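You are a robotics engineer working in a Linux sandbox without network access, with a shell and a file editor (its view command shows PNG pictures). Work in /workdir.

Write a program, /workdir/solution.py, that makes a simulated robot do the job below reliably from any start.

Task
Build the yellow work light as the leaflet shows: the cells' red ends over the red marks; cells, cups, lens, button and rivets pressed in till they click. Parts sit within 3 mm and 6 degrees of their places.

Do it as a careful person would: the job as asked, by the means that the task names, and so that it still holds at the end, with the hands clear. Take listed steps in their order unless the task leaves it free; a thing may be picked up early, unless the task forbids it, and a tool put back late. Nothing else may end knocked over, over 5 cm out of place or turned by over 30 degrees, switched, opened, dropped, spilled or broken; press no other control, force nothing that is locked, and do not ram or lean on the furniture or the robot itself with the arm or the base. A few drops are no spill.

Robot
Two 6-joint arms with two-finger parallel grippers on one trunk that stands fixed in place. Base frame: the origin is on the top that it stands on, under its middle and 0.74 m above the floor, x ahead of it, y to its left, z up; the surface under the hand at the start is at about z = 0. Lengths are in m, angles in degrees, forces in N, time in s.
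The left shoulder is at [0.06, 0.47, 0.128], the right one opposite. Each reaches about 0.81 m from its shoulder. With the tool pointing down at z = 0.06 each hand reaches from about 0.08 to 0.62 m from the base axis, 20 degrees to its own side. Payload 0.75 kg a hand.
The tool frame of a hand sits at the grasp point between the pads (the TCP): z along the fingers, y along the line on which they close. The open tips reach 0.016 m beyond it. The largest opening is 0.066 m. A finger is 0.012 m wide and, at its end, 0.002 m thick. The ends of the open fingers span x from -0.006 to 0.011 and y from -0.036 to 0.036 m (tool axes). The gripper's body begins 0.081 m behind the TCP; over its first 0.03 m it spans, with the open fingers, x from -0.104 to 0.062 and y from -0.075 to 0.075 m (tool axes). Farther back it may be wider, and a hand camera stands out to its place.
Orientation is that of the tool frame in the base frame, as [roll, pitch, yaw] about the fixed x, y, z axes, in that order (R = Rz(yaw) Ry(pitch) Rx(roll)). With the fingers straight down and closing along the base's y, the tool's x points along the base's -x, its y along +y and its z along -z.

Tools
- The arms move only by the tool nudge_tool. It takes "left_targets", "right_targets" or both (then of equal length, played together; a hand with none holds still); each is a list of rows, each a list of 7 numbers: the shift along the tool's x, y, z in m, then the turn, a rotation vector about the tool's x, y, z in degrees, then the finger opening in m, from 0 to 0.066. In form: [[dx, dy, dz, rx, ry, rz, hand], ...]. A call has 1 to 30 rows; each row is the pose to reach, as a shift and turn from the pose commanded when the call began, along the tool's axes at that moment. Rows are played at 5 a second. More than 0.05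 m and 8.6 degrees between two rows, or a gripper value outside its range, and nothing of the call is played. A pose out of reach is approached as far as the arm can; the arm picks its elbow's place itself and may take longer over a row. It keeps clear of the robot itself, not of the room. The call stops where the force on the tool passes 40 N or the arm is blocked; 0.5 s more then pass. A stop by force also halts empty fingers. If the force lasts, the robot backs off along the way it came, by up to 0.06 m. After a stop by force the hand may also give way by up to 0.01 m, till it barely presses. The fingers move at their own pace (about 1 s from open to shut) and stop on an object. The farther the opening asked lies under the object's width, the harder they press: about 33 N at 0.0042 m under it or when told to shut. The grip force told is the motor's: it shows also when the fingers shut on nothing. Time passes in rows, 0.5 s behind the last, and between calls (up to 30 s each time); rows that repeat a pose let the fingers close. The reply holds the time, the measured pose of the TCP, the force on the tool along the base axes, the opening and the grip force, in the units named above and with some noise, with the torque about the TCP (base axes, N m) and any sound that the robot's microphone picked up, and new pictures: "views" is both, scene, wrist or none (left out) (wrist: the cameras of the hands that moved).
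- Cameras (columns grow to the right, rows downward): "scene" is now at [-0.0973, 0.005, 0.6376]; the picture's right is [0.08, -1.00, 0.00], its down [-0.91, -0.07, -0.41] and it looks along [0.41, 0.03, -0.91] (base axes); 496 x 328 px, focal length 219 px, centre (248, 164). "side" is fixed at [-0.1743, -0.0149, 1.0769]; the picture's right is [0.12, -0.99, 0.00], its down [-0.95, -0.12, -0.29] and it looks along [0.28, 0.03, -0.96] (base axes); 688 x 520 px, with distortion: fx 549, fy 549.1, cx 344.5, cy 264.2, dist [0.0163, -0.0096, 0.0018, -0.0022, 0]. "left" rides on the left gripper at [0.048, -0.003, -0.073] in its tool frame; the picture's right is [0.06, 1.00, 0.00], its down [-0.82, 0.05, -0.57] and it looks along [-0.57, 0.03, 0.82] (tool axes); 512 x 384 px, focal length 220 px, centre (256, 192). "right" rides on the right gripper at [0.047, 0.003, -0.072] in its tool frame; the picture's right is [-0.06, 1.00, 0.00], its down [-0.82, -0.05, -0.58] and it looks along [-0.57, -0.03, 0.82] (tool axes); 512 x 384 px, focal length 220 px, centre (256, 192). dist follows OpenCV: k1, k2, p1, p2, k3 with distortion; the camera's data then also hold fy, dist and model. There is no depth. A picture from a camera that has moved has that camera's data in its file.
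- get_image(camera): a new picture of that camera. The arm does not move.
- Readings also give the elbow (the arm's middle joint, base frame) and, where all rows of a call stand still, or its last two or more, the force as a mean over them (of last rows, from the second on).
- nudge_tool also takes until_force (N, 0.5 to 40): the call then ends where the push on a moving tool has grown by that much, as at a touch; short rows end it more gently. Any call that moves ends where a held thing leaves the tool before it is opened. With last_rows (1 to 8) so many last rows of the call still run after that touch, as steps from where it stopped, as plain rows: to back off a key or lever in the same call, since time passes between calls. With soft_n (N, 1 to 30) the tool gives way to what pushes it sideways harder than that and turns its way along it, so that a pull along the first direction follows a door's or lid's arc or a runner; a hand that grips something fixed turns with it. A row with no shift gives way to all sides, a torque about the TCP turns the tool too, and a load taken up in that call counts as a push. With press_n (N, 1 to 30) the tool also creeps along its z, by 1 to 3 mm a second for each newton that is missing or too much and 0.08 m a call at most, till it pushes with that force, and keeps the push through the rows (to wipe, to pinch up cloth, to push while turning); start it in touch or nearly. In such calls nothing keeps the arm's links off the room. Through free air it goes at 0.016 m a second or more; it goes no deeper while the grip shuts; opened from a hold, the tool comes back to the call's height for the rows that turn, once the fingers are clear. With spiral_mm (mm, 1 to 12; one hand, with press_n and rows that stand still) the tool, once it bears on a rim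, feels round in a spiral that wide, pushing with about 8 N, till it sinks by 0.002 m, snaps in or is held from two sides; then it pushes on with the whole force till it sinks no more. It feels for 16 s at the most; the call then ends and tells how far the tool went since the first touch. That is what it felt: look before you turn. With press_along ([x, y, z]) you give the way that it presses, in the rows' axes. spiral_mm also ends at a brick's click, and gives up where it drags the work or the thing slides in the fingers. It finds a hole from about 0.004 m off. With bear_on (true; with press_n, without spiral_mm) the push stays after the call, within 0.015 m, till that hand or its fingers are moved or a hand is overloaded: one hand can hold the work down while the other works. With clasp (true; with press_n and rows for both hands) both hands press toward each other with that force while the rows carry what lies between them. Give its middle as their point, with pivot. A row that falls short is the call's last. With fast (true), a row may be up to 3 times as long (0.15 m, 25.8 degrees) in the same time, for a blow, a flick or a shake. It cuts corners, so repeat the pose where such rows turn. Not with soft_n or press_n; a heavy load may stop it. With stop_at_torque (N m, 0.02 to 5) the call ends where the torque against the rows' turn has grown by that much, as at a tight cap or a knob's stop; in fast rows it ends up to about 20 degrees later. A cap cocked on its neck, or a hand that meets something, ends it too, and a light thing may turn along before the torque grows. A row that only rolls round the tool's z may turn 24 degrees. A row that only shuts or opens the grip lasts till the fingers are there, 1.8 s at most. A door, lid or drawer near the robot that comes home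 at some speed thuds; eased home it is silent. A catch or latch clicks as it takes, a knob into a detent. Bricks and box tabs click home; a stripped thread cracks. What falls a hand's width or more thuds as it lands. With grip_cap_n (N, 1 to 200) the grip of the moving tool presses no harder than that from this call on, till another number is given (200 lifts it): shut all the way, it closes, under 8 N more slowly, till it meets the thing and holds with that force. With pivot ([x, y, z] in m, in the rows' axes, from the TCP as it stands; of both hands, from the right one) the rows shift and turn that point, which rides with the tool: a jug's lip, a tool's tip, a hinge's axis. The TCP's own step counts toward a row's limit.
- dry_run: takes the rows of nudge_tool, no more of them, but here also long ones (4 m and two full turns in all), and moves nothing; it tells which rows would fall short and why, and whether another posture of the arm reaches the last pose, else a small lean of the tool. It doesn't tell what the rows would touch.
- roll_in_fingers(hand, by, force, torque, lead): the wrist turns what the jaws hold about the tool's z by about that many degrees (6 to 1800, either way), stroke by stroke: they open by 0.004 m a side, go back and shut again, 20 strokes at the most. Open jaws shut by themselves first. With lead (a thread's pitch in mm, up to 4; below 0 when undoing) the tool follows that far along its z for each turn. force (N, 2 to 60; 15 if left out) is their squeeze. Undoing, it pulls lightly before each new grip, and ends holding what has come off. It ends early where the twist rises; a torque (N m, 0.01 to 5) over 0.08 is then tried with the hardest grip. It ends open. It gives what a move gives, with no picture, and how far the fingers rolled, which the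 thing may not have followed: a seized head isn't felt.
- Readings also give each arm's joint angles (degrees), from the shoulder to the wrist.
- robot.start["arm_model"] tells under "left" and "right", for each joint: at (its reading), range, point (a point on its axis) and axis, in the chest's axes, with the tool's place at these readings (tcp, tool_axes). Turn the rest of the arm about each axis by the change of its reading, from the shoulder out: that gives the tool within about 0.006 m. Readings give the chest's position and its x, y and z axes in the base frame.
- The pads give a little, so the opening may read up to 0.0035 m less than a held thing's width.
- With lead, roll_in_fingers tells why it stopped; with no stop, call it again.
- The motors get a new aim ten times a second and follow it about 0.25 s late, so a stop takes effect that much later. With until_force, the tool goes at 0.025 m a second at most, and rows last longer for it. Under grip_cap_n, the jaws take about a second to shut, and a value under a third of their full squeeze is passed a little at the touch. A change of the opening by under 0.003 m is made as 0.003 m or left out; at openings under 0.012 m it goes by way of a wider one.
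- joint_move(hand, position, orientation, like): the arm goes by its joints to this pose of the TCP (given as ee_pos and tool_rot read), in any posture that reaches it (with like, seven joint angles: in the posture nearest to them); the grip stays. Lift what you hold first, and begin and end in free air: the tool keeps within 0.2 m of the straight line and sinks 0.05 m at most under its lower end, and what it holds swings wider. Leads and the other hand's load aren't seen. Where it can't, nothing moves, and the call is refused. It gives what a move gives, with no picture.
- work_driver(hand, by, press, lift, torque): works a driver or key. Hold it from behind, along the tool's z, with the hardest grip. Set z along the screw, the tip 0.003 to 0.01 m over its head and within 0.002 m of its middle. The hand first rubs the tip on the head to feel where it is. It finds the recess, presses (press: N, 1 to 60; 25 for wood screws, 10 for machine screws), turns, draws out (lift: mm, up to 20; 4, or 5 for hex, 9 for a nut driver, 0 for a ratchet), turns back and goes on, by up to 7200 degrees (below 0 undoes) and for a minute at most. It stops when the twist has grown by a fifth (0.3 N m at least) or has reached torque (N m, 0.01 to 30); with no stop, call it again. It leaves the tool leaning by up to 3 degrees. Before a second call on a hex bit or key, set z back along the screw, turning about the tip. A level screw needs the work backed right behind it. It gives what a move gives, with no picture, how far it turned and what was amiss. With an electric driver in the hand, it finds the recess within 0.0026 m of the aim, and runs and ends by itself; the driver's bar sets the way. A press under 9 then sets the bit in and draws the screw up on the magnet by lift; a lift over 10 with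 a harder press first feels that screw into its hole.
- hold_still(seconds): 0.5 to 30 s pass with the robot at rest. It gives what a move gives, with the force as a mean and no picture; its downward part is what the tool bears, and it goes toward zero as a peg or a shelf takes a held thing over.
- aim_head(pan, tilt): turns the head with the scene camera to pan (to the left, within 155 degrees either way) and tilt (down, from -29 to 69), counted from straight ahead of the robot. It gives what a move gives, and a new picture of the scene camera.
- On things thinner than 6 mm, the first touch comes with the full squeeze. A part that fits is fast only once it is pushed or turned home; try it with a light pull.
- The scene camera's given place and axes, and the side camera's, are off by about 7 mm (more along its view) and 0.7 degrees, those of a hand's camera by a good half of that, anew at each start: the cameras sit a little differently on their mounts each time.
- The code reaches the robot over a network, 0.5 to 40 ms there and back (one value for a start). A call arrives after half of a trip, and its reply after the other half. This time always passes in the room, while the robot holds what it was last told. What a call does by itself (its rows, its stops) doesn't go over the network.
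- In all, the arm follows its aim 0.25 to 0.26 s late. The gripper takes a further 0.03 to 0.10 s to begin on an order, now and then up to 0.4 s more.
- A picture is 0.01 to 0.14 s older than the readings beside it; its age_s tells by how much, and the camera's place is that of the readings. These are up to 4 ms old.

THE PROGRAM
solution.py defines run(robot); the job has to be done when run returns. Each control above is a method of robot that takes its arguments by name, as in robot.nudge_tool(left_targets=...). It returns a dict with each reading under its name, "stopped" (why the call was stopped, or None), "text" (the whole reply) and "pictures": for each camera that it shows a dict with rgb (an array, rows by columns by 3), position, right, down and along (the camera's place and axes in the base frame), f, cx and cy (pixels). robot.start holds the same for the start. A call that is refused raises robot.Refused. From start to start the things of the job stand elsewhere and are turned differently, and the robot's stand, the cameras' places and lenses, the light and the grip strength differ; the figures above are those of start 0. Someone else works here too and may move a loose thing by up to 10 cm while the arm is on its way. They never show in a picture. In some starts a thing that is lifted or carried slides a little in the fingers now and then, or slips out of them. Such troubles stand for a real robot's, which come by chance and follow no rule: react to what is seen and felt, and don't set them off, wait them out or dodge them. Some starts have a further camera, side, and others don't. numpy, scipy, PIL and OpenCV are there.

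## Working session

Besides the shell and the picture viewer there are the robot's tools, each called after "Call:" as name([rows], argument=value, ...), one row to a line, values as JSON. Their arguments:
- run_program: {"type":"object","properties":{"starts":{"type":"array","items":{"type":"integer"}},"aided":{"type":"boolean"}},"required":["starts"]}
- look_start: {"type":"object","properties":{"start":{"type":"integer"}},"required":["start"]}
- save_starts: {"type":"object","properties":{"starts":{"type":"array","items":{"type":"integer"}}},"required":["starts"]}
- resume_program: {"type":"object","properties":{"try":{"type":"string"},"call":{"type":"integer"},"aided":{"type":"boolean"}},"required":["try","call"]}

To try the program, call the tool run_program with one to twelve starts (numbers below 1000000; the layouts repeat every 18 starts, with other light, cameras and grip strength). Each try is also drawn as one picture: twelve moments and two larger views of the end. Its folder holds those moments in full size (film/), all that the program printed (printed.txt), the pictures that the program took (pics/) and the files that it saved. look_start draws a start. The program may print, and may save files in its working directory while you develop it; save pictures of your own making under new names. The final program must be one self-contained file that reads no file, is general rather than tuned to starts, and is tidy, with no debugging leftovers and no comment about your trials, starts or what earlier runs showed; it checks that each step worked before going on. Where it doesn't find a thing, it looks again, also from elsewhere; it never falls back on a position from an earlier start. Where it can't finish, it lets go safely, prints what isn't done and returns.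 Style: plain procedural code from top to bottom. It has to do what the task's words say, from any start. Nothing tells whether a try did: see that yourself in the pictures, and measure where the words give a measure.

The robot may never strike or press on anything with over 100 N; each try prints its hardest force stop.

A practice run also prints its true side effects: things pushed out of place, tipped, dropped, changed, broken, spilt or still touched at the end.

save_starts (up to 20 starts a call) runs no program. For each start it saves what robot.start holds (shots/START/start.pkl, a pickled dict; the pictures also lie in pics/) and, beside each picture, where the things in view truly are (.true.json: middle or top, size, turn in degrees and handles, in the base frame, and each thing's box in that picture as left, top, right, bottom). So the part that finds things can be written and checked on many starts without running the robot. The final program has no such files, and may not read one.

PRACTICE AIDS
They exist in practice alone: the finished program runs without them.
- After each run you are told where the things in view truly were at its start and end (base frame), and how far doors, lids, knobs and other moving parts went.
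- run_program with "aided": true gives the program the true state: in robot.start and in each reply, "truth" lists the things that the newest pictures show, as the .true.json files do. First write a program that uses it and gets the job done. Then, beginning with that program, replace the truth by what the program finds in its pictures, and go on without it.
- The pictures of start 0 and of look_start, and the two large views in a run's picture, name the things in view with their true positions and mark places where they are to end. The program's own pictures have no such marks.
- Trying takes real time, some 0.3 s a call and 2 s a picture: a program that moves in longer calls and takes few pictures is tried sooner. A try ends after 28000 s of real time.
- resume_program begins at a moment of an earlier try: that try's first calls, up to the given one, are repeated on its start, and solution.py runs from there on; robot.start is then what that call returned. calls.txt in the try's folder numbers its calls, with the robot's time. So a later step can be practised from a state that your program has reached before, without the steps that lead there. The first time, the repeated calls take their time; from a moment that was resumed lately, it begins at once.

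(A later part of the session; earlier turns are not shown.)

```bash
cd /workdir && cat src/50_survey.py src/60_look.py
```

```text
# ---------------------------------------------------------------------------------------------
# Searching the whole table
# ---------------------------------------------------------------------------------------------

CELL, MAP_HEIGHT = 2.0, 8.0
MAP = np.stack(np.meshgrid(np.arange(-90, 690, CELL), np.arange(-560, 620, CELL), [MAP_HEIGHT], indexing="ij"), -1)[:, :, 0]

# What to look for, from large to small: length, width, the height at which it shows, and the
# least match that counts.
FOOTPRINTS = {
    "back": (210, 60, 10, 0.4), "front": (214, 70, 17, 0.35), "stand": (180, 80, 6, 0.4), "strip": (144, 48, 8, 0.4),
    "lens": (142, 37, 8, 0.3), "cell": (65, 18, 9, 0.3), "button": (17, 17, 9, 0.2), "switch": (36, 36, 6, 0.15),
    "cup": (31, 31, 11, 0.2), "rivet": (13, 13, 6, 0.12),
}


def hide(view, points):
    """Leaves out of a picture what lies within the outline of these points."""
    local = apply(inv(view["pose"]), points)
    if local[:, 2].min() > 20:
        cv2.fillConvexPoly(view["open"], cv2.convexHull(np.int32(np.clip(project(view, local), -5000, 5000))), 0)


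def table_maps(view):
    """The table as seen from straight above: where it is in sight, and how much each spot looks like each thing."""
    local = apply(inv(view["pose"]), MAP)
    pixels = project(view, local)
    sight = np.float32((local[..., 2] > 50) & (local[..., 2] < 5.5 * view["f"]) & (sample(view["open"], pixels) > 0.99))
    features = sample(view["features"], pixels)
    for spread in (0.09, 0.05):
        mat = sight * np.exp(-((features / np.float32([4 * spread, spread, spread])) ** 2).sum(axis=2))
        features -= cv2.blur(features * mat[..., None], (51, 51)) / (cv2.blur(mat, (51, 51))[..., None] + 0.01)
    bright, warm, green = features.transpose(2, 0, 1)
    coloured = np.maximum(ramp(warm, 0.35, 0.6), ramp(abs(green), 0.08, 0.18))
    other = np.maximum(np.maximum(ramp(warm, 0.025, 0.09), ramp(abs(bright - 0.05), 0.15, 0.4)), coloured)
    plain = other * (1 - coloured)
    square = np.ones((11, 11))
    seen = np.zeros_like(sight)
    bare = cv2.findNonZero(cv2.morphologyEx(np.uint8(sight * (other < 0.5)), cv2.MORPH_OPEN, square))
    if bare is not None:
        cv2.fillConvexPoly(seen, cv2.convexHull(bare), 1)
    seen = cv2.erode(seen, np.ones((5, 5))) * sight
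    maps = {
        "leaflet": other * sight, "mat": (1 - other) * sight,
        "back": ramp(warm, 0.4, 0.7),
        "front": ramp(-bright, 0.35, 0.6),
        "stand": plain * ramp(-bright, -0.2, -0.05) * ramp(bright, -0.7, -0.5),
        "strip": plain * ramp(bright + warm, -0.1, 0.7),
        "lens": plain * ramp(bright, -0.1, 0.02),
        "cell": np.maximum(ramp(green, 0.08, 0.2) * ramp(bright, -0.7, -0.5), ramp(warm, 0.4, 0.7) * ramp(-green, 0.05, 0.15)),
        "button": ramp(warm, 0.35, 1.0),
        "switch": np.maximum(ramp(green, 0.05, 0.15), ramp(-bright, 0.3, 0.6)),
        "cup": plain * ramp(cv2.morphologyEx(bright, cv2.MORPH_GRADIENT, square), 0.1, 0.5),
        "rivet": (1 - coloured) * ramp(warm, 0.0, 0.08) * ramp(cv2.morphologyEx(bright, cv2.MORPH_TOPHAT, square), 0.03, 0.3) * ramp(bright, -0.05, 0.15),
    }
    return seen, {kind: np.float32(image) for kind, image in maps.items()}


def patch(along, across, length, width):
    """Which spots lie on a footprint: a round one if it is as long as wide."""
    if length == width:
        return np.float32(np.hypot(along, across) <= length / 2)
    return np.float32((abs(along) <= length / 2) & (abs(across) <= width / 2))


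def best_match(images, kernels):
    """The best place on the map for one kernel to each image; the kernels are keyed by their heading."""
    best = (-np.inf, None, None)
    for yaw, pair in kernels.items():
        scores = sum(cv2.filter2D(image, -1, kernel, borderType=cv2.BORDER_CONSTANT) for image, kernel in zip(images, pair))
        if scores.max() > best[0]:
            best = (scores.max(), MAP.reshape(-1, 3)[scores.argmax()], yaw)
    return best


def kernel_axes(size, yaw):
    x, y = np.meshgrid(*[np.arange(-(size // 4), size // 4 + 1) * CELL] * 2, indexing="ij")
    return x * np.cos(yaw * RAD) + y * np.sin(yaw * RAD), y * np.cos(yaw * RAD) - x * np.sin(yaw * RAD)


def on_level(view, point, height):
    """The point of that height which the camera sees in line with this one."""
    eye = view["pose"][:3, 3]
    return eye + (point - eye) * (height - eye[2]) / (point[2] - eye[2])


def find_leaflet(view):
    """The middle of the leaflet's foot, with x pointing away from the robot."""
    _, maps = table_maps(view)
    kernels = {}
    for yaw in np.arange(-15, 15.1, 1.5):
        along, across = kernel_axes(500, yaw)
        sheet, before = patch(along - 6, across, 12, 420), patch(along + 6, across, 12, 420)
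        beside = patch(along - 6, abs(across) - 226, 12, 26)
        kernels[yaw] = (sheet / sheet.sum(), 0.7 * before / before.sum() + 0.3 * beside / beside.sum())
    score, point, yaw = best_match((maps["leaflet"], maps["mat"]), kernels)
    return flat(*on_level(view, point, 0)[:2], yaw) if score > 1.35 else None


def find_things(view, wanted, refuted, stands):
    """The kinds and rough places of up to so many things of each kind, except where they proved not to be."""
    seen, maps = table_maps(view)
    free, stand, found = seen.copy(), np.zeros_like(seen), []
    for known in stands:
        stand = patch(*apply(inv(known["pose"]), MAP).transpose(2, 0, 1)[:2], 192, 92)
    for kind, point in refuted:
        maps[kind] *= np.linalg.norm(MAP[..., :2] - point, axis=2) > 22
    for kind, (length, width, height, least) in FOOTPRINTS.items():
        kernels = {}
        for yaw in range(0, 180, 6) if length > width else (0,):
            along, across = kernel_axes(length + 40, yaw)
            inside = patch(along, across, length, width)
            ring = patch(along, across, length + 20, width + 20) - patch(along, across, length + 4, width + 4)
            kernels[yaw] = (inside / inside.sum(), -0.7 * ring / ring.sum())
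        for _ in range(wanted[kind]):
            usable = free if kind in ("cell", "button", "switch", "rivet") else free * (1 - stand)
            score, point, yaw = best_match((maps[kind] * usable, np.maximum(maps[kind] * usable, 0.4 * (1 - seen))), kernels)
            if score < least:
                break
            found.append({"kind": kind, "pose": flat(*on_level(view, point, height)[:2], yaw) @ lying(kind), "sure": False})
            along, across, _ = apply(inv(flat(*point[:2], yaw)), MAP).transpose(2, 0, 1)
            cover = patch(along, across, length + 12, width + 12)
            if kind in ("back", "front"):
                beyond = patch(along, across, length + 70, width + 12) * cv2.dilate(np.float32(maps[kind] > 0.5), np.ones((5, 5)))
                cover = np.maximum(cover, beyond)
            stand, free = (cover, free) if kind == "stand" else (stand, free * (1 - cover))
    return found


def cube(middle, *half):
    return middle + np.array([(i, j, k) for i in SIDES for j in SIDES for k in SIDES]) * half


def hide_room(job, view):
    """Leaves out of a picture the leaflet, the wall and the robot."""
    hide(view, apply(job["leaflet"], [(x, 214 * side, z) for x, z in ((-3, 0), (150, 270), (195, 0)) for side in SIDES]))
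    for y in range(-750, 750, 150):
        hide(view, apply(job["leaflet"], cube((290, y + 75, 0), 105, 76, 0)))
    hide(view, np.vstack([cube((0, 0, 5), 55, 55, 5), cube((-150, 0, 400), 25, 25, 1)]))
    for hand, arm in job["arms"].items():
        shoulder, wrist, a = SHOULDERS[hand], apply(tool(arm), (0, 0, -WRIST_TO_TCP)), np.arange(0, 360, 30) * RAD
        foot = [np.c_[shoulder[0] + 108 * np.cos(a), shoulder[1] + 108 * np.sin(a), z + 0 * a] for z in (0, 20)]
        hide(view, np.vstack(foot + [cube(shoulder, 35), cube(shoulder - (120, 0, 90), 45)]))
        hide(view, np.vstack([cube(shoulder, 30), cube(arm["elbow"], 30)]))
        hide(view, np.vstack([cube(wrist, 40), cube(arm["elbow"], 40)]))
        hide(view, apply(tool(arm), cube((-20, 0, -90), 85, 80, 110)))


def take_stock(job, view):
    """Adds to the known things those missing ones that a picture shows."""
    hide_room(job, view)
    for thing in job["things"]:
        if thing["kind"] != "stand":
            hide(view, apply(thing["pose"], corners(shape_of(thing), 8)))
    wanted = {kind: count - len(things_of(job, kind)) for kind, count in job["left"].items()}
    job["things"] += find_things(view, wanted, job["refuted"], things_of(job, "stand"))


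def things_of(job, kind):
    return [thing for thing in job["things"] if thing["kind"] == kind]


def scene_view(job, pan, tilt):
    picture = call(job, "aim_head", pan=pan, tilt=tilt)["pictures"]["scene"]
    return make_view(picture, shift(*job["bias"]) @ given_pose(picture))


def survey(job, kind):
    """Looks the table over with the head's camera, turning it till a thing of this kind is known."""
    for arm in job["arms"].values():
        park(job, arm)
    for pan, tilt in ((0, 66), (20, 60), (-20, 60), (45, 62), (-45, 62), (0, 52)):
        view = scene_view(job, pan, tilt)
        if not job["leaflet seen"]:
            leaflet = find_leaflet(view)
            if leaflet is None:
                continue
            job["leaflet"], job["leaflet seen"] = leaflet, True
        take_stock(job, view)
        if things_of(job, kind):
            return


# ---------------------------------------------------------------------------------------------
# Close looks with a hand's camera
# ---------------------------------------------------------------------------------------------

REACHES = (6, 4, 3, 2.5, 2, 2)
ROUND = ("cup", "button")


def nominal_mount(hand):
    side = np.sign(SHOULDERS[hand][1])
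    right, along = unit(np.array([0.0595 * side, 0.998, 0])), unit(np.array([-0.574, 0.0343 * side, 0.818]))
    mount = shift(47.5, -3 * side, -72.5)
    mount[:3, :3] = Rotation.from_matrix(np.array([right, np.cross(along, right), along]).T).as_matrix()
    return mount


def look(job, arm):
    picture = play(job, arm, [arm["aim"]], views="wrist")["pictures"][arm["hand"]]
    view = make_view(picture, tool(arm) @ arm["mount"])
    hide_fingers(view, arm["mount"], arm["opening"])
    if arm["held"]:
        arm["held"]["pose"] = tool(arm) @ arm["hold"]
    return dict(view, picture=picture)


def neighbours(job, thing):
    return [(shape_of(other), other["pose"]) for other in job["things"] if other is not thing and other["sure"]
            and np.linalg.norm(other["pose"][:2, 3] - thing["pose"][:2, 3]) < 45 + reach_of(other) + reach_of(thing)]


def reach_of(thing):
    return FOOTPRINTS[thing["kind"]][0] / 2


def on_light(job, kind, pose):
    x, y, z = apply(inv(job["back"]["pose"]), pose[:3, 3])
    return kind not in ("back", "stand") and job["back"]["sure"] and abs(x) < 105 and abs(y) < 28 and z > 8


def resting(job, kind, pose):
    """The belief that a thing rests on the table, the stand or the light, about where the pose puts it."""
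    if on_light(job, kind, pose):
        return belief(pose, (6, 6, 3, 3, 3, 5 if len(SHAPES[kind]["boxes"]) else 0.1), pose)
    foot = pose @ inv(lying(kind))
    gap = min([np.linalg.norm(np.maximum(abs(apply(inv(stand["pose"]), foot[:3, 3])[:2]) - (90, 40), 0))
               for stand in things_of(job, "stand") if kind != "stand"], default=99)
    leaning = kind == "cell" and gap < 33
    level = flat(foot[0, 3], foot[1, 3], heading(foot[:, 0]), 6 if gap == 0 else 2 * leaning)
    spread = (20, 20, 2.5 if gap < 10 or leaning else 1, 0.5, 8 if leaning else 0.5, 0.1 if kind in ROUND else 15)
    return belief(level @ lying(kind), spread, level)


def search_turns(job, thing, radius):
    """By which angles a thing may be turned from how it is thought to lie."""
    kind = thing["kind"]
    if kind in ROUND or radius < 20 or on_light(job, kind, thing["pose"]):
        return (0,)
    circle = 180 if kind in ("switch", "lens") else 360
    if radius > 50 or kind in ("switch", "rivet"):
        return range(0, circle, 6 if reach_of(thing) > 50 else 15)
    return [flip + yaw for flip in range(0, 180 if thing["sure"] else circle, 180) for yaw in (0, -4, 4, -8, 8)]


def best_fit(job, view, thing, radius):
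    """Seeks a thing within `radius` of where it is thought to be."""
    kind, solid, others = thing["kind"], shape_of(thing), neighbours(job, thing)
    view = dict(view, open=view["open"].copy())
    for twin in things_of(job, kind):
        if twin is not thing and twin["sure"] and (radius > 50 or not thing["sure"]):
            hide(view, apply(twin["pose"], skin(kind)))
    pixels = int(radius * view["f"] / np.linalg.norm(thing["pose"][:3, 3] - view["pose"][:3, 3])) + 2
    starts = [slide(view, solid, footing(thing) @ turn(z=yaw) @ lying(kind), pixels, others)
              for yaw in search_turns(job, thing, radius)]
    fits = [refine(view, solid, pose, resting(job, kind, pose), others, REACHES)
            for _, pose in sorted(starts, key=lambda start: -start[0])[:3]]
    return max(fits, key=lambda fit: fit["score"] * np.sqrt(fit["count"]))


def locate(job, view, thing, radius):
    """Sets a thing's pose from a picture, and tells whether it was found there."""
    fit = best_fit(job, view, thing, radius)
    found = fit["score"] > (0.48 if reach_of(thing) > 30 else 0.55) and fit["count"] > 9
    if found:
        thing.update(pose=fit["pose"], sure=True)
    return found


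def in_sight(view, thing):
    """The share of a thing that lies in the open part of a picture."""
    local = apply(inv(view["pose"]) @ thing["pose"], skin(thing["kind"]))
    return np.mean(sample(view["open"], project(view, local)) * (local[:, 2] > 30) * (np.linalg.norm(local, axis=1) < 330))


def locate_around(job, view, point):
    """Finds the things near a point that are known only roughly."""
    for thing in sorted(job["things"], key=lambda thing: -reach_of(thing)):
        near = np.linalg.norm(thing["pose"][:2, 3] - point[:2]) < 130 + reach_of(thing)
        if near and not thing["sure"] and in_sight(view, thing) > (0.5 if reach_of(thing) > 50 else 0.9):
            locate(job, view, thing, 28)


def viewpoints(job, arm, point, distance, leans, margin=12):
    """The clear poses from which the camera sees a point from above, with their joint angles and leans."""
    points, around, found = moving_points(arm), obstacles(job, arm["held"]), []
    for lean, roll in leans:
        for yaw in range(0, 360, 30):
            pose = shift(*point) @ turn(z=yaw) @ turn(y=180 - lean) @ turn(x=roll) @ shift(0.14 * distance - 47.5, 0, 72.5 - distance)
            q, swept = joints_for(arm, pose), apply(pose, points)
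            if in_range(q, 5) and swept[:, 2].min() > 30 + margin and clearance(around, swept, margin) >= margin:
                found.append((pose, q, np.hypot(lean, roll)))
    return found


def look_at(job, arm, thing, distance=165, margin=12):
    """Takes a picture of a thing, a long one lying across it."""
    def cost(choice):
        pose, q, lean = choice
        lengthwise = abs(pose[:3, 0] @ footing(thing)[:3, 0]) * (reach_of(thing) > 30)
        return lean / 12 + abs(q - arm["joints"])[3:].max() / 150 + abs(q[5]) / 150 + 3 * lengthwise ** 2

    for leans in (((0, 0), (15, 0), (0, -15), (0, 15)), ((30, 0), (15, -25), (15, 25), (-15, 0), (42, 0))):
        for farther in (0, 45):
            choices = viewpoints(job, arm, footing(thing)[:3, 3], distance + farther, leans, margin)
            if choices:
                travel(job, arm, min(choices, key=cost)[0], margin, 0.7)
                return look(job, arm)
    raise Trouble("the %s cannot be looked at" % thing["kind"])


def nearer_arm(job, thing):
    return min(job["arms"].values(), key=lambda arm: np.linalg.norm(SHOULDERS[arm["hand"]] - thing["pose"][:3, 3]))


def take_turn(job, arm):
    for other in job["arms"].values():
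        if other is not arm:
            park(job, other)


def forget(job, thing):
    job["things"] = [other for other in job["things"] if other is not thing]


def seek(job, arm, thing):
    """Looks closely at a thing and at what lies round it, and from farther off if it is not where it was."""
    take_turn(job, arm)
    for distance, radius in ((165, 28), (215, 28), (255, 110))[:3 if thing["sure"] else 2]:
        view = look_at(job, arm, thing, distance + reach_of(thing) / 5)
        found = locate(job, view, thing, radius)
        locate_around(job, view, thing["pose"][:3, 3])
        if found:
            return radius < 50 or locate(job, look_at(job, arm, thing, 165 + reach_of(thing) / 5), thing, 28)
    return False


def inspect(job, arm, thing):
    """Makes sure of a loose thing. One that is not there is forgotten."""
    found = seek(job, arm, thing)
    if not found:
        forget(job, thing)
        job["refuted"].append((thing["kind"], footing(thing)[:2, 3]))
    return found


def find_hold(job, arm, view):
    """Measures how the part sits in the fingers."""
    thing, prior = arm["held"], belief(tool(arm) @ arm["hold"], (2, 0.25, 1.5, 0.5, 2, 0.5), tool(arm))
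    thing["pose"] = prior[0]
    others = neighbours(job, thing)
    fits = [refine(view, shape_of(thing), thing["pose"], prior, others, reaches) for reaches in (REACHES, (12, 8) + REACHES)]
    fit = max(fits, key=lambda fit: fit["score"])
    if fit["score"] > 0.4:
        thing["pose"], arm["hold"] = fit["pose"], inv(tool(arm)) @ fit["pose"]
    return fit["score"] > 0.4


# ---------------------------------------------------------------------------------------------
# Learning where an arm truly is, from pictures of the light's back
# ---------------------------------------------------------------------------------------------

def solve_arm(arm, sightings, place, spread):
    """The joints' offsets and the camera's seat that explain the sightings, and the back's place with them."""
    def mounted(x):
        return stepped(TIP, x[9:]) @ inv(TIP) @ arm["first mount"]

    def misses(x):
        eye, back = mounted(x), flat(*(place + x[:3]))
        return np.concatenate([weights @ step_between(seen, inv(forward(arm["hand"], q + x[3:9]) @ eye) @ back)
                               for q, seen, weights in sightings] + [x / spreads])

    spreads = np.r_[spread, spread, spread / 3, 1, 1.5, 1.5, 3, 3, 3, 0.2, 0.2, 0.4, 0.5, 0.5, 0.3]
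    x = least_squares(misses, least_squares(misses, np.zeros(15), method="lm").x, loss="soft_l1", f_scale=2, x_scale="jac", max_nfev=15).x
    arm["offsets"], arm["mount"] = x[3:9], mounted(x)
    return flat(*(place + x[:3])), np.sqrt(np.mean(misses(x) ** 2))


def sight_back(job, arm, view, radius, turns, heights):
    """The back's pose in a picture, without trusting the arm: as a pose, and as a sighting for solve_arm."""
    back = job["back"]
    starts = [slide(view, shape_of(back), raised(back["pose"], z) @ turn(z=yaw), radius) for yaw in turns for z in heights]
    fits = [refine(view, shape_of(back), pose, belief(pose, (30, 30, 30, 10, 10, 10)), reaches=(9, 7, 6) + REACHES)
            for _, pose in sorted(starts, key=lambda start: -start[0])[:4]]
    fit = max(fits, key=lambda fit: fit["score"] * np.sqrt(fit["count"]))
    if fit["score"] < 0.5 or fit["count"] < 40:
        return None, None
    noise = 0.3 * np.linalg.inv(fit["certainty"] + 1e-4 * np.eye(6)) + np.diag([0.2, 0.2, 0.2, 0.05, 0.05, 0.05]) ** 2
    return fit["pose"], (arm["joints"], inv(view["pose"]) @ fit["pose"], np.linalg.inv(np.linalg.cholesky(noise)))


def spread_out(choices, count):
    """So many viewpoints whose wrists differ most, in the order of the hand's turn."""
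    wrists = np.array([q[3:] * (1, 1.5, 0.35) for _, q, _ in choices])
    chosen = [int(np.linalg.norm(wrists - wrists.mean(axis=0), axis=1).argmax())]
    while len(chosen) < min(count, len(choices)):
        chosen.append(int(np.linalg.norm(wrists[:, None] - wrists[chosen], axis=2).min(axis=1).argmax()))
    return sorted((choices[number] for number in chosen), key=lambda choice: choice[1][5])


def calibrate(job, arm):
    back = job["back"]
    take_turn(job, arm)
    view = look_at(job, arm, back, 215, 30)
    if "first mount" not in arm:
        score, arm["mount"] = fit_mount(view["picture"], arm["mount"], arm["opening"])
        arm["first mount"] = arm["mount"]
        view = look(job, arm)
    pose, sighting = sight_back(job, arm, view, 64, [flip + yaw for flip in (0, 180) for yaw in (-8, -4, 0, 4, 8)], (-12, 0, 12))
    if pose is None:
        return False
    known, spread = (back["pose"], 3) if back["sure"] else (pose, 100)
    place, sightings = np.r_[known[:2, 3], heading(known[:, 0])], [sighting]
    back["pose"], _ = solve_arm(arm, sightings, place, spread)
    leans = ((0, 0), (22, 0), (-12, 0), (8, -20), (8, 20))
    for goal, _, _ in spread_out(viewpoints(job, arm, raised(back["pose"], 15)[:3, 3], 175, leans, 18), 6):
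        travel(job, arm, goal, 15, 0.6)
        pose, sighting = sight_back(job, arm, look(job, arm), 36, (-3, 0, 3), (0,))
        if pose is not None:
            sightings.append(sighting)
            back["pose"], misfit = solve_arm(arm, sightings, place, spread)
    back["sure"] = arm["known"] = len(sightings) >= 4 and misfit < 2.5
    return arm["known"]
```

```bash
cd /workdir && cat src/70_plan.py src/80_work.py src/90_run.py
```

```text
# ---------------------------------------------------------------------------------------------
# Choosing grips and places
# ---------------------------------------------------------------------------------------------

def grasps(kind):
    """The tool's poses in a part's axes that grip it, each with its cost."""
    grip = GRIPS[kind]
    for lean in (0, 10, -10, 20, -20, 30, -30) + ((39, 45) if kind == "rivet" else ()):
        sine = np.sin(lean * RAD)
        for along in grip["alongs"]:
            tip = shift(along + (grip["contact"] - grip["low"]) * sine, 0, grip["low"] + 5 * abs(sine))
            for spin in range(0, 360, grip["spin"]):
                yield abs(lean) / 8 + abs(along) / 15, inv(lying(kind)) @ turn(z=spin) @ tip @ turn(y=180 - lean) @ inv(TIP)


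def pose_cost(arm, pose, opening, around, headroom):
    """How ill a pose suits an arm: infinite if it is out of reach or the hand would strike something."""
    q = joints_for(arm, pose)
    if not in_range(q, 4) or not in_range(joints_for(arm, raised(pose, headroom)), 1):
        return np.inf
    points = apply(pose, hand_points(opening))
    gap = min(clearance(around, points, 7), points[:len(BODY), 2].min() - 3)
    return (7 - gap) ** 2 / 5 + max(0, 48 - q[2]) / 8 + max(0, 30 - q[4]) / 8 + abs(q[5]) / 200 if gap > -1 else np.inf


def plan(job, thing, pose, targets):
    """The best arm, grasp, opening and target for bringing a part from a pose to one of the targets."""
    width, around = GRIPS[thing["kind"]]["width"], obstacles(job, thing)
    best = {"cost": np.inf}
    for arm in (arm for arm in job["arms"].values() if arm["known"]):
        for cost, grasp in grasps(thing["kind"]):
            if cost >= best["cost"]:
                continue
            extra, opening = min((pose_cost(arm, pose @ grasp, width + room, around, 70) + (11 - room) / 4, min(width + room, 66))
                                 for room in (11, 6))
            for target in targets if cost + extra < best["cost"] else ():
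                camera = apply(target @ grasp, (60, 0, 0)) - job["back"]["pose"][:3, 3]
                total = cost + extra + min(np.linalg.norm(camera[:2]), 160) / 80
                total += pose_cost(arm, target @ grasp, width + 6, around, 45) if total < best["cost"] else 0
                if total < best["cost"]:
                    best = {"cost": total, "arm": arm, "grasp": grasp, "opening": opening, "target": target}
    return best


def seats(job, kind, seat):
    """The equal poses at which the fingers can leave a part in its seat."""
    above = job["back"]["pose"] @ raised(seat, FITS[kind]["release"])
    return [above @ turn(z=spin) for spin in range(0, 360, FITS[kind]["spin"])]


def spines(places, length):
    """Points along the middle of a footprint, for rows of x, y and heading."""
    along = np.linspace(-length / 2, length / 2, int(length / 25) + 2)
    x, y, yaw = places.T[..., None]
    return np.dstack([x + along * np.cos(yaw * RAD), y + along * np.sin(yaw * RAD), 4 + 0 * x * along])


def from_shoulder(hand, points):
    return np.linalg.norm(points[..., :2] - SHOULDERS[hand][:2], axis=-1)


def grid(xs, ys, yaws):
    return np.stack(np.meshgrid(xs, ys, yaws), axis=-1).reshape(-1, 3).astype(float)


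def choose_site(job):
    """Where to build the light so that the fewest parts have to be handled twice, and what lies in the way there."""
    back = job["back"]
    places = np.vstack([np.r_[back["pose"][:2, 3], heading(back["pose"][:, 0])],
                        grid(range(154, 400, 12), range(-156, 157, 12), range(0, 180, 15))])
    middle, ends = spines(places, 170), spines(places, 192)[:, (0, -1)]
    far = {hand: from_shoulder(hand, ends).max(axis=1) for hand in SHOULDERS}
    cost = 1.2 * (np.arange(len(places)) > 0) + np.maximum(np.minimum(*far.values()) - 480, 0) / 100
    cost += 100 * (np.maximum(*far.values()) > 690) + 100 * (np.minimum(*far.values()) > 560)
    cost[1:] += 100 * (from_shoulder(nearer_arm(job, back)["hand"], places[1:]) > 545)
    fixed = obstacles(job, *job["things"])
    for obstacle, room in zip(fixed, (110, 60, 80, 80, 75, 60)):
        cost += np.maximum(room - ground_gaps(obstacle, middle).min(axis=1), 0) / 5
    gaps = []
    for thing in (thing for thing in job["things"] if thing is not back):
        gap = ground_gaps((shape_of(thing), inv(thing["pose"]), 0), middle).min(axis=1) - 30
        gap[0] = 99
        gaps.append((thing, gap))
        cost += (100 if thing["kind"] == "stand" else 1.1) * (gap < 14) + 0.3 * ramp(-gap, -30, -14)
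        if thing["kind"] != "stand":
            cost += np.min([np.maximum(ramp(far[hand], 552, 580), ramp(from_shoulder(hand, thing["pose"][:3, 3]), 560, 600))
                            for hand in SHOULDERS], axis=0)
    best = cost.argmin()
    return flat(*places[best]), sorted(((gap[best], thing) for thing, gap in gaps if gap[best] < 40), key=lambda pair: pair[0])


def free_spots(job, thing, site):
    """Poses on the bare table, clear of the site, that suit a part which is to go there."""
    kind = thing["kind"]
    length, width = FOOTPRINTS[kind][:2]
    places = grid(range(110, 440, 20), range(-400, 401, 20), (0,) if kind in ROUND else range(0, 360, 30))
    middle = spines(places, length - width)
    around = obstacles(job, thing) + [(SHAPES["back"], inv(site), 10)]
    gap = np.min([ground_gaps(obstacle, middle).min(axis=1) - obstacle[2] for obstacle in around], axis=0) - width / 2
    near = min(SHOULDERS, key=lambda hand: from_shoulder(hand, site[:3, 3]))
    serving = [hand for hand in SHOULDERS if hand == near or from_shoulder(hand, spines(np.array(
        [np.r_[site[:2, 3], heading(site[:, 0])]]), 192)).max() < 560]
    reach = np.min([from_shoulder(hand, places) for hand in serving], axis=0)
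    fetch = from_shoulder(nearer_arm(job, thing)["hand"], places)
    cost = (np.maximum(50 - gap, 0) / 10 + np.maximum(abs(reach - 400) - 90, 0) / 15 + np.maximum(fetch - 520, 0) / 15
            + np.linalg.norm(places[:, :2] - footing(thing)[:2, 3], axis=1) / 150)
    while True:
        best = np.where(gap > 12, cost, np.inf).argmin()
        if gap[best] <= 12:
            return
        here = np.linalg.norm(places[:, :2] - places[best, :2], axis=1)
        yield [flat(*place) @ lying(kind) for place in places[(here < 1) & (gap > max(12, min(gap[best], 50) - 10))]]
        gap[here < 45] = 0


def plan_aside(job, thing, site, then=None):
    """A plan for laying a part on a free spot, from which it can go to one of the poses `then`."""
    for _, spots in zip(range(10), free_spots(job, thing, site)):
        if then:
            onward = np.array([plan(job, thing, spot, then)["cost"] for spot in spots])
            spots = [spot for spot, cost in zip(spots, onward) if cost < min(onward.min() + 1.5, 16)]
        elif thing["kind"] not in ROUND:
            spots = sorted(spots, key=lambda spot: np.linalg.norm(step_between(thing["pose"], spot)[3:]))[:5]
        choice = plan(job, thing, thing["pose"], [spot @ turn(z=spin) for spot in spots
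                                                  for spin in (range(0, 360, 45) if thing["kind"] in ROUND else (0,))])
        if choice["cost"] < np.inf:
            return choice
    return None


# ---------------------------------------------------------------------------------------------
# Picking up, laying down and pressing in
# ---------------------------------------------------------------------------------------------

ASIDES = [(0, 0), (0, 0), (0, 0), (1, 0.7), (-1, -0.7), (-1, 0.7), (1, -0.7)]


def pick(job, thing, choice):
    arm, grasp, kind = choice["arm"], choice["grasp"], thing["kind"]
    hover = apply(thing["pose"], skin(kind))[:, 2].max() - apply(thing["pose"] @ grasp, TIP[:3, 3])[2] + 10
    take_turn(job, arm)
    arm["grip"] = choice["opening"]
    travel(job, arm, raised(thing["pose"] @ grasp, hover + 8))
    run_up(job, arm, raised(thing["pose"] @ grasp, hover))
    if not locate(job, look(job, arm), thing, 9):
        raise Trouble("the %s has moved" % kind)
    goal = thing["pose"] @ grasp
    align(job, arm, raised(goal, hover), TIP[:3, 3], 1.3)
    sink(job, arm, goal)
    if height_over(arm, goal) > 3:
        rise(job, arm, hover)
        raise Trouble("the fingers did not get round the %s" % kind)
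    set_grip(job, arm, 0)
    arm.update(held=thing, hold=inv(stepped(grasp, step_between(goal, tool(arm)) * (1, 0, 1, 0, 1, 0))))
    if not on_light(job, kind, thing["pose"]):
        thing["home"] = thing["pose"]
    check_hold(arm)
    rise(job, arm, 22)
    check_hold(arm)
    find_hold(job, arm, look(job, arm))


def let_go(job, arm, height):
    thing = arm["held"]
    thing["pose"], arm["held"] = tool(arm) @ arm["hold"], None
    set_grip(job, arm, GRIPS[thing["kind"]]["width"] + 7)
    rise(job, arm, height)
    set_grip(job, arm, 66)


def lay_down(job, arm, target):
    thing = arm["held"]
    travel(job, arm, raised(target, 20) @ inv(arm["hold"]))
    find_hold(job, arm, look(job, arm))
    run_up(job, arm, raised(target, 10) @ inv(arm["hold"]))
    sink(job, arm, raised(target, -2) @ inv(arm["hold"]))
    let_go(job, arm, apply(target, skin(thing["kind"]))[:, 2].max() + 20)
    thing["pose"] = resting(job, thing["kind"], thing["pose"])[0]
    locate(job, look(job, arm), thing, 12)


def set_aside(job, thing, site, then=None):
    choice = plan_aside(job, thing, site, then)
    if choice is None:
        raise Trouble("the %s cannot be gripped" % thing["kind"])
    pick(job, thing, choice)
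    lay_down(job, choice["arm"], choice["target"])


def put_back(job, arm):
    """Lays the held part where it came from, or on another free spot."""
    thing = arm["held"]
    around, opening = obstacles(job, thing), GRIPS[thing["kind"]]["width"] + 7
    for spots in chain([[thing["home"]]], islice(free_spots(job, thing, job["back"]["pose"]), 10)):
        costs = [pose_cost(arm, spot @ inv(arm["hold"]), opening, around, 45) for spot in spots]
        if min(costs) < np.inf:
            return lay_down(job, arm, spots[np.argmin(costs)])
    raise Trouble("there is no room for the %s" % thing["kind"])


def feel(job, arm):
    """Feels round in a small spiral for the way in."""
    play(job, arm, [arm["aim"]] * 2, press_n=6, spiral_mm=3, press_along=(-tool(arm)[2, :3]).tolist())
    arm.update(aim=arm["joints"], adrift=True)


def press(job, arm, point, forces):
    """Bears straight down on a point, harder and harder, till something clicks."""
    aim, q, local = arm["joints"] + arm["trim"], arm["joints"] + arm["offsets"], apply(inv(tool(arm)), point)
    levers = np.array([point[2] - apply(forward(arm["hand"], q + step), local)[2] for step in np.eye(6) * 0.01]) / (10 * RAD)
    clicks = job["clicks"]
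    for force in forces:
        reply = play(job, arm, [aim + GIVE * levers * (force - less) for less in (3, 0, 0)])
        if job["clicks"] > clicks or reply["stopped"]:
            break
    play(job, arm, [(arm["aim"] + arm["joints"] + arm["trim"]) / 2, arm["joints"] + SAG])


def track_light(job, view):
    """Corrects the light's pose as far as a picture adds to what is known."""
    back = job["back"]
    fit = refine(view, shape_of(back), back["pose"], belief(back["pose"], (1, 1, 1, 0.3, 0.3, 0.3)), neighbours(job, back), (4, 3, 2.5, 2))
    if fit["score"] > 0.4 and fit["count"] > 15:
        back["pose"] = fit["pose"]


def sight_seat(job, arm, goal):
    """Looks at the light past the held part, from near the pose at which the part goes in."""
    back, wide = job["back"], GRIPS[arm["held"]["kind"]]["width"] > 32
    ahead, beside = unit(goal[:3, 0] * (1, 1, 0)), goal[:3, 1]
    sides = sorted((70 * beside, -70 * beside), key=lambda offset: from_shoulder(arm["hand"], goal[:3, 3] + offset))
    for offset in sides if wide else [-15 * ahead, 0 * ahead] + sides:
        pose = within_reach(arm, shift(*offset) @ raised(goal, 30))
        if in_range(joints_for(arm, pose)) and clearance(
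                obstacles(job, arm["held"]), apply(pose, moving_points(arm)), 8) >= 8:
            travel(job, arm, pose, easing=0.6)
            view = look(job, arm)
            if locate(job, view, back, 10) or locate(job, view, back, 28):
                return
    job["light lost"] = True
    raise Trouble("the light is not where it was")


def insert(job, arm, place):
    """Brings the held part between its guides, presses it if it is to click, and lets go."""
    back, kind, clicks = job["back"], arm["held"]["kind"], job["clicks"]
    fit = FITS[kind]
    hover = fit["entry"] - fit["release"] + 5

    def goal(height, aside=(0, 0)):
        return back["pose"] @ shift(*aside, height) @ place @ inv(arm["hold"])

    def snug():
        return job["clicks"] > clicks or height_over(arm, goal(-fit["release"])) < fit["snug"]

    for attempt, aside in enumerate(ASIDES):
        sight_seat(job, arm, goal(hover))
        travel(job, arm, goal(hover + 8), 4)
        run_up(job, arm, goal(hover))
        view = look(job, arm)
        find_hold(job, arm, view)
        track_light(job, view)
        align(job, arm, goal(hover, aside), arm["hold"][:3, 3], 0.6)
        sink(job, arm, goal(0 if fit["release"] else -2, aside))
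        check_hold(arm)
        if not snug() and attempt % 2:
            feel(job, arm)
        if fit["clicks"] and not fit["release"] and job["clicks"] == clicks and (snug() or attempt > 2):
            press(job, arm, (tool(arm) @ arm["hold"])[:3, 3], (10, 17, 24, 31))
        if snug():
            return let_go(job, arm, 45)
        rise(job, arm, 10 - height_over(arm, goal(hover)))
    raise Trouble("the %s does not go in" % kind)


def tamp(job, thing):
    """Presses a part that stands in its guides with the fingertips."""
    kind, back = thing["kind"], job["back"]
    top = apply(inv(back["pose"]), thing["pose"][:3, 3] * (1, 1, 0) + (0, 0, apply(thing["pose"], skin(kind))[:, 2].max()))
    opening, around = 27 if kind == "cup" else 0, obstacles(job, thing)
    choices = [(arm, shift(*top) @ turn(z=yaw) @ turn(y=180 - lean) @ inv(TIP), lean)
               for arm in job["arms"].values() for yaw in range(0, 360, 30) for lean in (0, 12, -12, 24)]
    costs = [pose_cost(arm, back["pose"] @ place, opening, around, 40) + abs(lean) / 4
             + np.linalg.norm(step_between(tool(arm), back["pose"] @ place)) / 150 for arm, place, lean in choices]
    if min(costs) == np.inf:
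        raise Trouble("the %s cannot be pressed" % kind)
    arm, place, _ = choices[np.argmin(costs)]
    take_turn(job, arm)
    arm["grip"] = opening
    travel(job, arm, raised(back["pose"] @ place, 22))
    locate(job, look(job, arm), back, 10)
    run_up(job, arm, raised(back["pose"] @ place, 8))
    align(job, arm, raised(back["pose"] @ place, 8), TIP[:3, 3], 1.2)
    clicks = job["clicks"]
    sink(job, arm, raised(back["pose"] @ place, -10))
    if job["clicks"] == clicks:
        press(job, arm, apply(tool(arm), TIP[:3, 3]), (12, 19, 26, 33, 50))
    rise(job, arm, 45)
    set_grip(job, arm, 66)


def add_to_light(job, thing, seat):
    back, (x, y, z) = job["back"], seat[:3, 3]
    if thing["kind"] == "cell":
        added = [box(x - 32.5, x + 21.3, -6.5, 6.5, 5, 19, "green", False), box(x + 21.3, x + 32.5, -6.5, 6.5, 5, 19, "red", False)]
    else:
        added = [(form, tuple(np.add(size, (x, y, z, x, y, z) if form == "box" else (x, y, z, z, 0, 0))), surface, edges)
                 for form, size, surface, edges in SOLIDS[thing["kind"]]]
    back["solids"] = back.get("solids", SOLIDS["back"]) + added
    back["shape"] = shape(back["solids"], 2.5)
    forget(job, thing)
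    job["left"][thing["kind"]] -= 1


def next_part(job, kind):
    if not things_of(job, kind):
        survey(job, kind)
    if not things_of(job, kind):
        job["refuted"] = []
        raise Trouble("no %s is in sight" % kind)
    return min(things_of(job, kind), key=lambda thing: -1 if thing.get("tried") else from_shoulder(
        nearer_arm(job, thing)["hand"], thing["pose"][:3, 3]))


def lies_home(job, view, thing, seat):
    """Whether a picture leaves no doubt that a part lies level and down on its seat."""
    if not locate(job, view, thing, 6):
        return True
    off = step_between(job["back"]["pose"] @ seat, thing["pose"])
    return off[2] < 2.8 and (inv(job["back"]["pose"]) @ thing["pose"])[2, 2] > np.cos(3.5 * RAD)


def fit_part(job, kind, seat):
    """One go at a step of the leaflet; tells whether the step is done."""
    thing = next_part(job, kind)
    if not inspect(job, nearer_arm(job, thing), thing):
        return False
    targets = seats(job, kind, seat)
    choice = plan(job, thing, thing["pose"], targets)
    if choice["cost"] > 18:
        set_aside(job, thing, job["back"]["pose"], targets)
        return False
    arm, place = choice["arm"], inv(job["back"]["pose"]) @ choice["target"]
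    pick(job, thing, choice)
    clicks, thing["tried"] = job["clicks"], True
    insert(job, arm, place)
    view = look(job, arm)
    track_light(job, view)
    if FITS[kind]["clicks"] and job["clicks"] == clicks:
        tamp(job, thing)
    done = job["clicks"] > clicks if FITS[kind]["clicks"] else lies_home(job, view, thing, seat)
    if done:
        add_to_light(job, thing, seat)
    return done


def recover(job):
    """Frees the hands after a trouble, and finds the light again if it was lost."""
    for arm in job["arms"].values():
        thing = arm["held"]
        if thing and not holding(arm):
            thing.update(pose=resting(job, thing["kind"], tool(arm) @ arm["hold"])[0], sure=False)
            arm["held"] = None
            rise(job, arm, 35)
        if arm["held"]:
            put_back(job, arm)
        elif arm["grip"] < 66:
            rise(job, arm, 20)
            set_grip(job, arm, 66)
    if job["light lost"]:
        job["light lost"] = not seek(job, nearer_arm(job, job["back"]), job["back"])


def prepare_site(job):
    """One go at getting the back to where it can be built on; tells whether it is there."""
    back = job["back"]
    site, near = choose_site(job)
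    if np.linalg.norm(step_between(site, back["pose"])[[0, 1, 5]]) < 12:
        return True
    arm = nearer_arm(job, back)
    for gap, thing in near:
        if not thing["sure"]:
            inspect(job, arm, thing)
            return False
    if near and near[0][0] < 14:
        if inspect(job, arm, near[0][1]):
            set_aside(job, near[0][1], site)
        return False
    choice = plan(job, back, back["pose"], [site, site @ turn(z=180)])
    if choice["cost"] == np.inf:
        raise Trouble("the back cannot be gripped")
    job["light lost"] = True
    pick(job, back, choice)
    lay_down(job, choice["arm"], choice["target"])
    job["light lost"] = False
    return True


def persist(job, tries, step, *details):
    for _ in range(tries):
        try:
            recover(job)
            if step(job, *details):
                return True
        except Trouble as trouble:
            print("Trying again:", trouble)
    return False


def find_back(job):
    back = job["back"] = next_part(job, "back")
    rough = back["pose"]
    if not calibrate(job, nearer_arm(job, back)):
        forget(job, back)
        return False
    bias = (back["pose"] - rough)[:3, 3]
    if np.linalg.norm(bias) < 28:
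        job["bias"], job["leaflet"] = job["bias"] + bias, shift(*bias) @ job["leaflet"]
        for thing in job["things"]:
            thing["pose"] = thing["pose"] if thing["sure"] else shift(*bias) @ thing["pose"]
    return True


def ready_arms(job):
    return all(arm["known"] or calibrate(job, arm) for arm in job["arms"].values())


def new_job(robot):
    arms = {hand: {"hand": hand, "offsets": np.zeros(6), "mount": nominal_mount(hand), "known": False,
                   "grip": 66.0, "adrift": True, "held": None} for hand in SHOULDERS}
    job = {"robot": robot, "arms": arms, "things": [], "refuted": [], "bias": np.zeros(3), "leaflet": flat(470, 0, 0),
           "leaflet seen": False, "light lost": False, "clicks": 0,
           "left": {kind: max(1, sum(kind == step[0] for step in STEPS)) for kind in FOOTPRINTS}}
    take_readings(job, robot.start)
    for arm in arms.values():
        arm["aim"] = arm["joints"]
    return job


def clear_hands(job):
    for arm in job["arms"].values():
        park(job, arm)
    return True


def build(job, steps):
    """Works through the leaflet's steps, and gives those that are left."""
    while steps and persist(job, 7, fit_part, *steps[0]):
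        steps = steps[1:]
    return steps


def run(robot):
    job = new_job(robot)
    ready = persist(job, 4, find_back) and persist(job, 16, prepare_site) and persist(job, 3, ready_arms)
    left = build(job, STEPS) if ready else STEPS
    persist(job, 3, clear_hands)
    print("Not done: " + ", ".join(kind for kind, _ in left) if left else "The work light is built.")
```

```bash
cd /workdir && ls tools exp v | head -80; cat tools/mk.sh tools/tr.sh tools/ed.py tools/snap.py; cat tools/hooks.py 2>/dev/null
```

```text
exp:
e1.py
e2.py
e3.py
e4.py
e5.py
e6.py
e7.py
f2.py
f3.py
f_arm.py
f_fing.py
f_front.py
f_strip.py
f_survey.py
lay.py
lib4.py
look.py
rect.py
servo.py
shapes0.py

tools:
ba_back.py
base.py
cups.py
data.py
dev.py
ed.py
hooks.py
kin.py
mk.sh
mock.py
mont.py
pfit.py
snap.py
tr.sh
truth.py

v:
a.png
b.png
c.png
d.png
#!/bin/bash
# mk.sh [stop step] [resume checkpoint]; mk.sh final
cd /workdir
if [ "$1" = final ]; then cat src/[0-9]*.py > solution.py; else
(cat src/[0-9]*.py tools/hooks.py; echo "_STOP, _RESUME = ${1:-99}, '$2'") > solution.py; fi
python3 -c "import ast;ast.parse(open('solution.py').read())" && wc -l solution.py
#!/bin/bash
# tr.sh RUN START FROM TO [pattern] [width]
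sed 's/  */ /g; s/\[ /[/g; s/ \]/]/g; s/-0\. /0 /g; s/0\. /0 /g; s/ [0-9.]*s$//; s/ miss \[.*//' /workdir/runs/$(printf %03d $1)_start$2/trace.txt | awk -v a=$3 -v b=$4 '$1+0>=a && $1+0<=b' | grep -E "${5:-.}" | cut -c1-${6:-170}
def sub(f, a, b):
    f='/workdir/src/'+f if not f.startswith(('/','tools')) else f
    s=open(f).read(); assert s.count(a)==1, (f,s.count(a),a[:80]); open(f,'w').write(s.replace(a,b))
def fn(f, name, new):
    """replace a top-level function"""
    import re
    f='/workdir/src/'+f; s=open(f).read()
    m=re.search(r'^def %s\(.*?(?=^\S|\Z)'%name, s, re.S|re.M); 
    m=re.search(r'^def %s\((?:.*\n)(?:(?:[ \t].*)?\n)*'%name, s, re.M); assert m,(f,name)
    tail='\n\n' if m.end()<len(s) else ''
    open(f,'w').write(s[:m.start()]+(new.strip('\n')+'\n'+tail if new.strip() else '')+s[m.end():])
import sys,glob,pickle,os,time
sys.path.insert(0,'/workdir/tools')
exec(''.join(open(f).read() for f in sorted(glob.glob('/workdir/src/[0-9]*.py'))))
from mont import mont
from data import label
np.set_printoptions(precision=2,suppress=True,linewidth=200)
_C={}
def rundir(run,start=None): return glob.glob(f'/workdir/runs/{run:03d}_start{"*" if start is None else start}')[0]
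def snaps(d):
    if d not in _C: _C[d]=pickle.load(open(d+'/snaps.pkl','rb'))
    return _C[d]
def snap(d,call):
    S=snaps(d); k=[i for i,s in enumerate(S) if s[0]>=call][0]; n,h,st,pic,tr=S[k]; job=pickle.loads(st); arm=job['arms'][h]
    F=sorted(f for f in glob.glob(f'{d}/pics/*.png') if f.endswith(('left.png','right.png')) and not os.path.basename(f).startswith('000'))
    pic=dict(pic,rgb=cv2.imread(F[k])[:,:,::-1]); view=make_view(pic,tool(arm)@arm['mount']); hide_fingers(view,arm['mount'],arm['opening']); view['picture']=pic; view['call']=n; view['truth']=tr
    return job,arm,view
def overlay(view,items,s=2,box=None,txt=''):
    """items: (solid,pose,others,colour)"""
    im=cv2.resize(np.ascontiguousarray(view['picture']['rgb'][:,:,::-1]),None,fx=s,fy=s,interpolation=cv2.INTER_CUBIC)
    for solid,pose,others,col in items:
        L=outline(view,solid,pose,others)
        for p in project(view,apply(inv(view['pose'])@pose,L['edges'][:,:3])): cv2.circle(im,tuple(int(v) for v in (p+.5)*s*16-8),16,col,-1,cv2.LINE_AA,4)
    if box is not None: im=im[int(box[1]*s):int(box[3]*s),int(box[0]*s):int(box[2]*s)]
    return label(im,f"{view['call']} {txt}")
def show(job,arm,view,s=2,box=None,txt=''):
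    return overlay(view,[(shape_of(t),t['pose'],neighbours(job,t),(0,0,255) if t is arm['held'] else (0,255,0) if t['sure'] else (255,0,255)) for t in job['things'] if np.linalg.norm(t['pose'][:3,3]-view['pose'][:3,3])<330],s,box,txt)
if __name__=='__main__':
    d=rundir(int(sys.argv[1]),int(sys.argv[2])); s=float(sys.argv[3]); ims=[]
    for c in sys.argv[4:]:
        job,arm,view=snap(d,int(c)); ims.append(show(job,arm,view,s,(0,0,512,int(os.environ.get('H',300)))))
    mont(ims,'/workdir/v/a.png',max(1,int(1600/512/s)))


# ===== development hooks (not part of the final program) =====
import pickle as _pk, time as _time, copy as _copy, os as _os, traceback as _tb
np.set_printoptions(precision=1, suppress=True, linewidth=220)
_S = {'calls': 0, 't': 0, 'truth': None, 'job': None, 'snaps': []}
_OUT = []
def _say(*a):
    line = '%3d %5.0f ' % (_S['calls'], _S['t']) + ' '.join(str(x) for x in a)
    _OUT.append(line)
    with open('trace.txt', 'a') as f: f.write(line + '\n')
class _Robot:
    def __init__(self, r): self._r = r; self.start = r.start; self.Refused = r.Refused
    def __getattr__(self, n):
        def call(**k):
            r = getattr(self._r, n)(**k)
            if n != 'dry_run': _S['calls'] += 1
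            _S['t'] = r.get('time', _S['t'])
            if r.get('truth'): _S['truth'] = r['truth']
            extra = [l for l in r['text'].split('\n') if not l.startswith(('time', 'left', 'right', 'chest', 'head', 'stops so', 'truth'))]
            if extra and n != 'dry_run': _say('   TEXT', ' | '.join(extra)[:260])
            _S['last'] = r
            return r
        return call
def _p(T): return np.r_[T[:3, 3], Rotation.from_matrix(T[:3, :3]).as_euler('xyz', degrees=True)]
def _state(job): return _pk.dumps({k: v for k, v in job.items() if k != 'robot'})
def _wrap(name, after=None, before=None):
    if name not in globals(): return
    f = globals()[name]
    def g(*a, **k):
        b = before(*a, **k) if before else None
        t = _time.process_time(); r = f(*a, **k); _S['dt'] = _time.process_time() - t
        if after: after(r, b, *a, **k)
        return r
    globals()[name] = g
def _true(name):
    T = _S['truth'] or []
    T = T['things'] if isinstance(T, dict) else T
    return [t for t in T if name in t['name']]
_NAMES = {'back': 'light back', 'front': 'light front'}
def _rel():
    b = _true('light back')
    if not b: return ''
    B = flat(b[0]['centre'][0] * 1000, b[0]['centre'][1] * 1000, b[0]['yaw']); out = []
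    for t in _true(''):
        c = apply(inv(B), np.array(t['centre']) * 1000)
        if abs(c[0]) < 110 and abs(c[1]) < 32 and t is not b[0]: out.append('%s%s y%d t%d' % (t['name'].split()[-1], c, wrap(t['yaw'] - b[0]['yaw']), t['tilt']))
    return 'back %s %s | ' % (b[0]['centre'], b[0]['yaw']) + '; '.join(out[-5:])
def _look(r, b, job, arm):
    _S['snaps'].append((_S['calls'], arm['hand'], _state(job), {k: v for k, v in r['picture'].items() if k != 'rgb'}, _S['truth']))
_wrap('look', _look)
_wrap('best_fit', lambda r, b, job, view, thing, radius: _say('  fit', thing['kind'], 'r%d' % radius, 's%.2f n%.0f' % (r['score'], r['count']), 'step', step_between(thing['pose'], r['pose']), 'at', _p(r['pose'] @ inv(lying(thing['kind'])))[[0, 1, 2, 5]], '%.1fs' % _S['dt']))
_wrap('find_hold', lambda r, b, job, arm, view: _say('  hold', r, (np.linalg.inv(np.eye(4)) @ np.eye(4) is None) or '', 'step', step_between(inv(b), inv(arm['hold'])) * -1, 'open %.1f' % arm['opening']), lambda job, arm, view: arm['hold'])
_wrap('track_light', lambda r, b, job, view: _say('  track', step_between(b, job['back']['pose'])), lambda job, view: job['back']['pose'])
_wrap('solve_arm', lambda r, b, arm, s, *a: _say('  solve', arm['hand'], len(s), 'misfit %.2f' % r[1], 'off', arm['offsets'], 'mount', step_between(arm['first mount'], arm['mount']), 'back', _p(r[0])[[0, 1, 5]], '%.1fs' % _S['dt']))
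_wrap('sight_back', lambda r, b, *a: r[0] is None and _say('  sight_back failed'))
_wrap('fit_mount', lambda r, b, *a: _say('  mount score %.2f' % r[0]))
def _plan(r, b, job, thing, pose, targets):
    if pose is thing['pose']: _say(' plan', thing['kind'], 'cost %.1f' % r['cost'], *((r['arm']['hand'], 'open', r['opening'], 'tool', _p(pose @ r['grasp']), '->', _p(r['target'] @ r['grasp'])) if 'arm' in r else ()), '%.1fs' % _S['dt'])
_wrap('plan', _plan)
_wrap('choose_site', lambda r, b, job: _say(' site', _p(r[0])[[0, 1, 5]], [(round(g), t['kind'], t['sure']) for g, t in r[1]]))
_wrap('take_stock', lambda r, b, job, view: _say(' stock', 'leaf', _p(job['leaflet'])[[0, 1, 5]], ' '.join('%s(%.0f,%.0f)' % (t['kind'], *footing(t)[:2, 3]) for t in job['things']), '%.1fs' % _S['dt']))
def _miss(arm, goal, point=TIP[:3, 3]): return np.r_[apply(tool(arm), point) - apply(goal, point), goal[:3, :3] @ step_between(goal, tool(arm))[3:]]
_wrap('align', lambda r, b, job, arm, goal, point, tol: _say('  align', _S['calls'] - b[0], 'from', b[1], 'to', _miss(arm, goal, point), 'trim', np.round(arm['trim'] * 100).astype(int)), lambda job, arm, goal, point, tol: (_S['calls'], _miss(arm, goal, point)))
def _sink_before(job, arm, goal): _S['sink'] = (goal, [])
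def _sink_after(r, b, job, arm, goal): _say('  sink', ' '.join(_S['sink'][1]), 'miss', _miss(arm, goal)); _S['sink'] = None
_wrap('sink', _sink_after, _sink_before)
_wrap('play', lambda r, b, job, arm, *a, **k: _S.get('sink') and _S['sink'][1].append('%.1f,%.1f,%.1f/%.0f' % (*_miss(arm, _S['sink'][0])[:3], arm['force'][2])))
_wrap('reset_aim', lambda r, b, job, arm: _say('  reset', arm['hand'], np.round((arm['aim'] - arm['joints']) * 100).astype(int)))
_wrap('set_grip', lambda r, b, job, arm, o: o == 0 and _say('  grip %.1f' % arm['opening'], _S['last'][arm['hand'] + '_grasp_force']))
def _press_before(job, arm, *a): _S['sink'] = (tool(arm), [])
def _press_after(r, b, job, arm, *a): _say('  press', ' '.join(_S['sink'][1])); _S['sink'] = None
_wrap('press', _press_after, _press_before)
_wrap('add_to_light', lambda r, b, job, thing, seat: _say('DONE', thing['kind'], 'by hand', _p(inv(job['back']['pose']) @ thing['pose'])[:3] - seat[:3, 3], _rel()))
_wrap('feel', lambda r, b, job, arm: _say('  feel moved', _miss(arm, b), 'F', arm['force']), lambda job, arm: tool(arm))
_print = print
def print(*a):
    if str(a[0]).startswith(('Trying', 'Not done', 'The work')): _say('TROUBLE' if a[0].startswith('Try') else 'RESULT', *a)
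    _print(*a)
_wrap('tamp', None, lambda job, thing: _say(' tamp', _rel()))
_wrap('inspect', lambda r, b, job, arm, thing: _say(' inspect', thing['kind'], r))
def _checkpoint(job, kind, seat):
    n = [i for i, s in enumerate(STEPS) if s[1] is seat][0]; _S['job'] = job
    _say('STEP', n, kind)
    _pk.dump((n, _S['calls'], _state(job)), open('ck_%03d.pkl' % _S['calls'], 'wb'))
    if n >= _STOP: raise SystemExit
_wrap('fit_part', None, _checkpoint)
_run = run
def run(robot):
    R = _Robot(robot)
    try:
        if _RESUME:
            n, _S['calls'], st = _pk.load(open(_RESUME, 'rb')); job = _pk.loads(st); job['robot'] = R
            job.setdefault('clicks', 0); job.setdefault('light lost', False); take_readings(job, robot.start)
            for arm in job['arms'].values(): arm['adrift'] = True
            build(job, STEPS[n:]); persist(job, 3, clear_hands)
        else:
            _run(R)
    except SystemExit:
        pass
    except Exception:
        _say('CRASH', _tb.format_exc()[-900:]); print(_OUT[-1])
    finally:
        _say('END', 'cpu %.0f' % _time.process_time()); print(_OUT[-1])
        _pk.dump(_S['snaps'], open('snaps.pkl', 'wb'))
```

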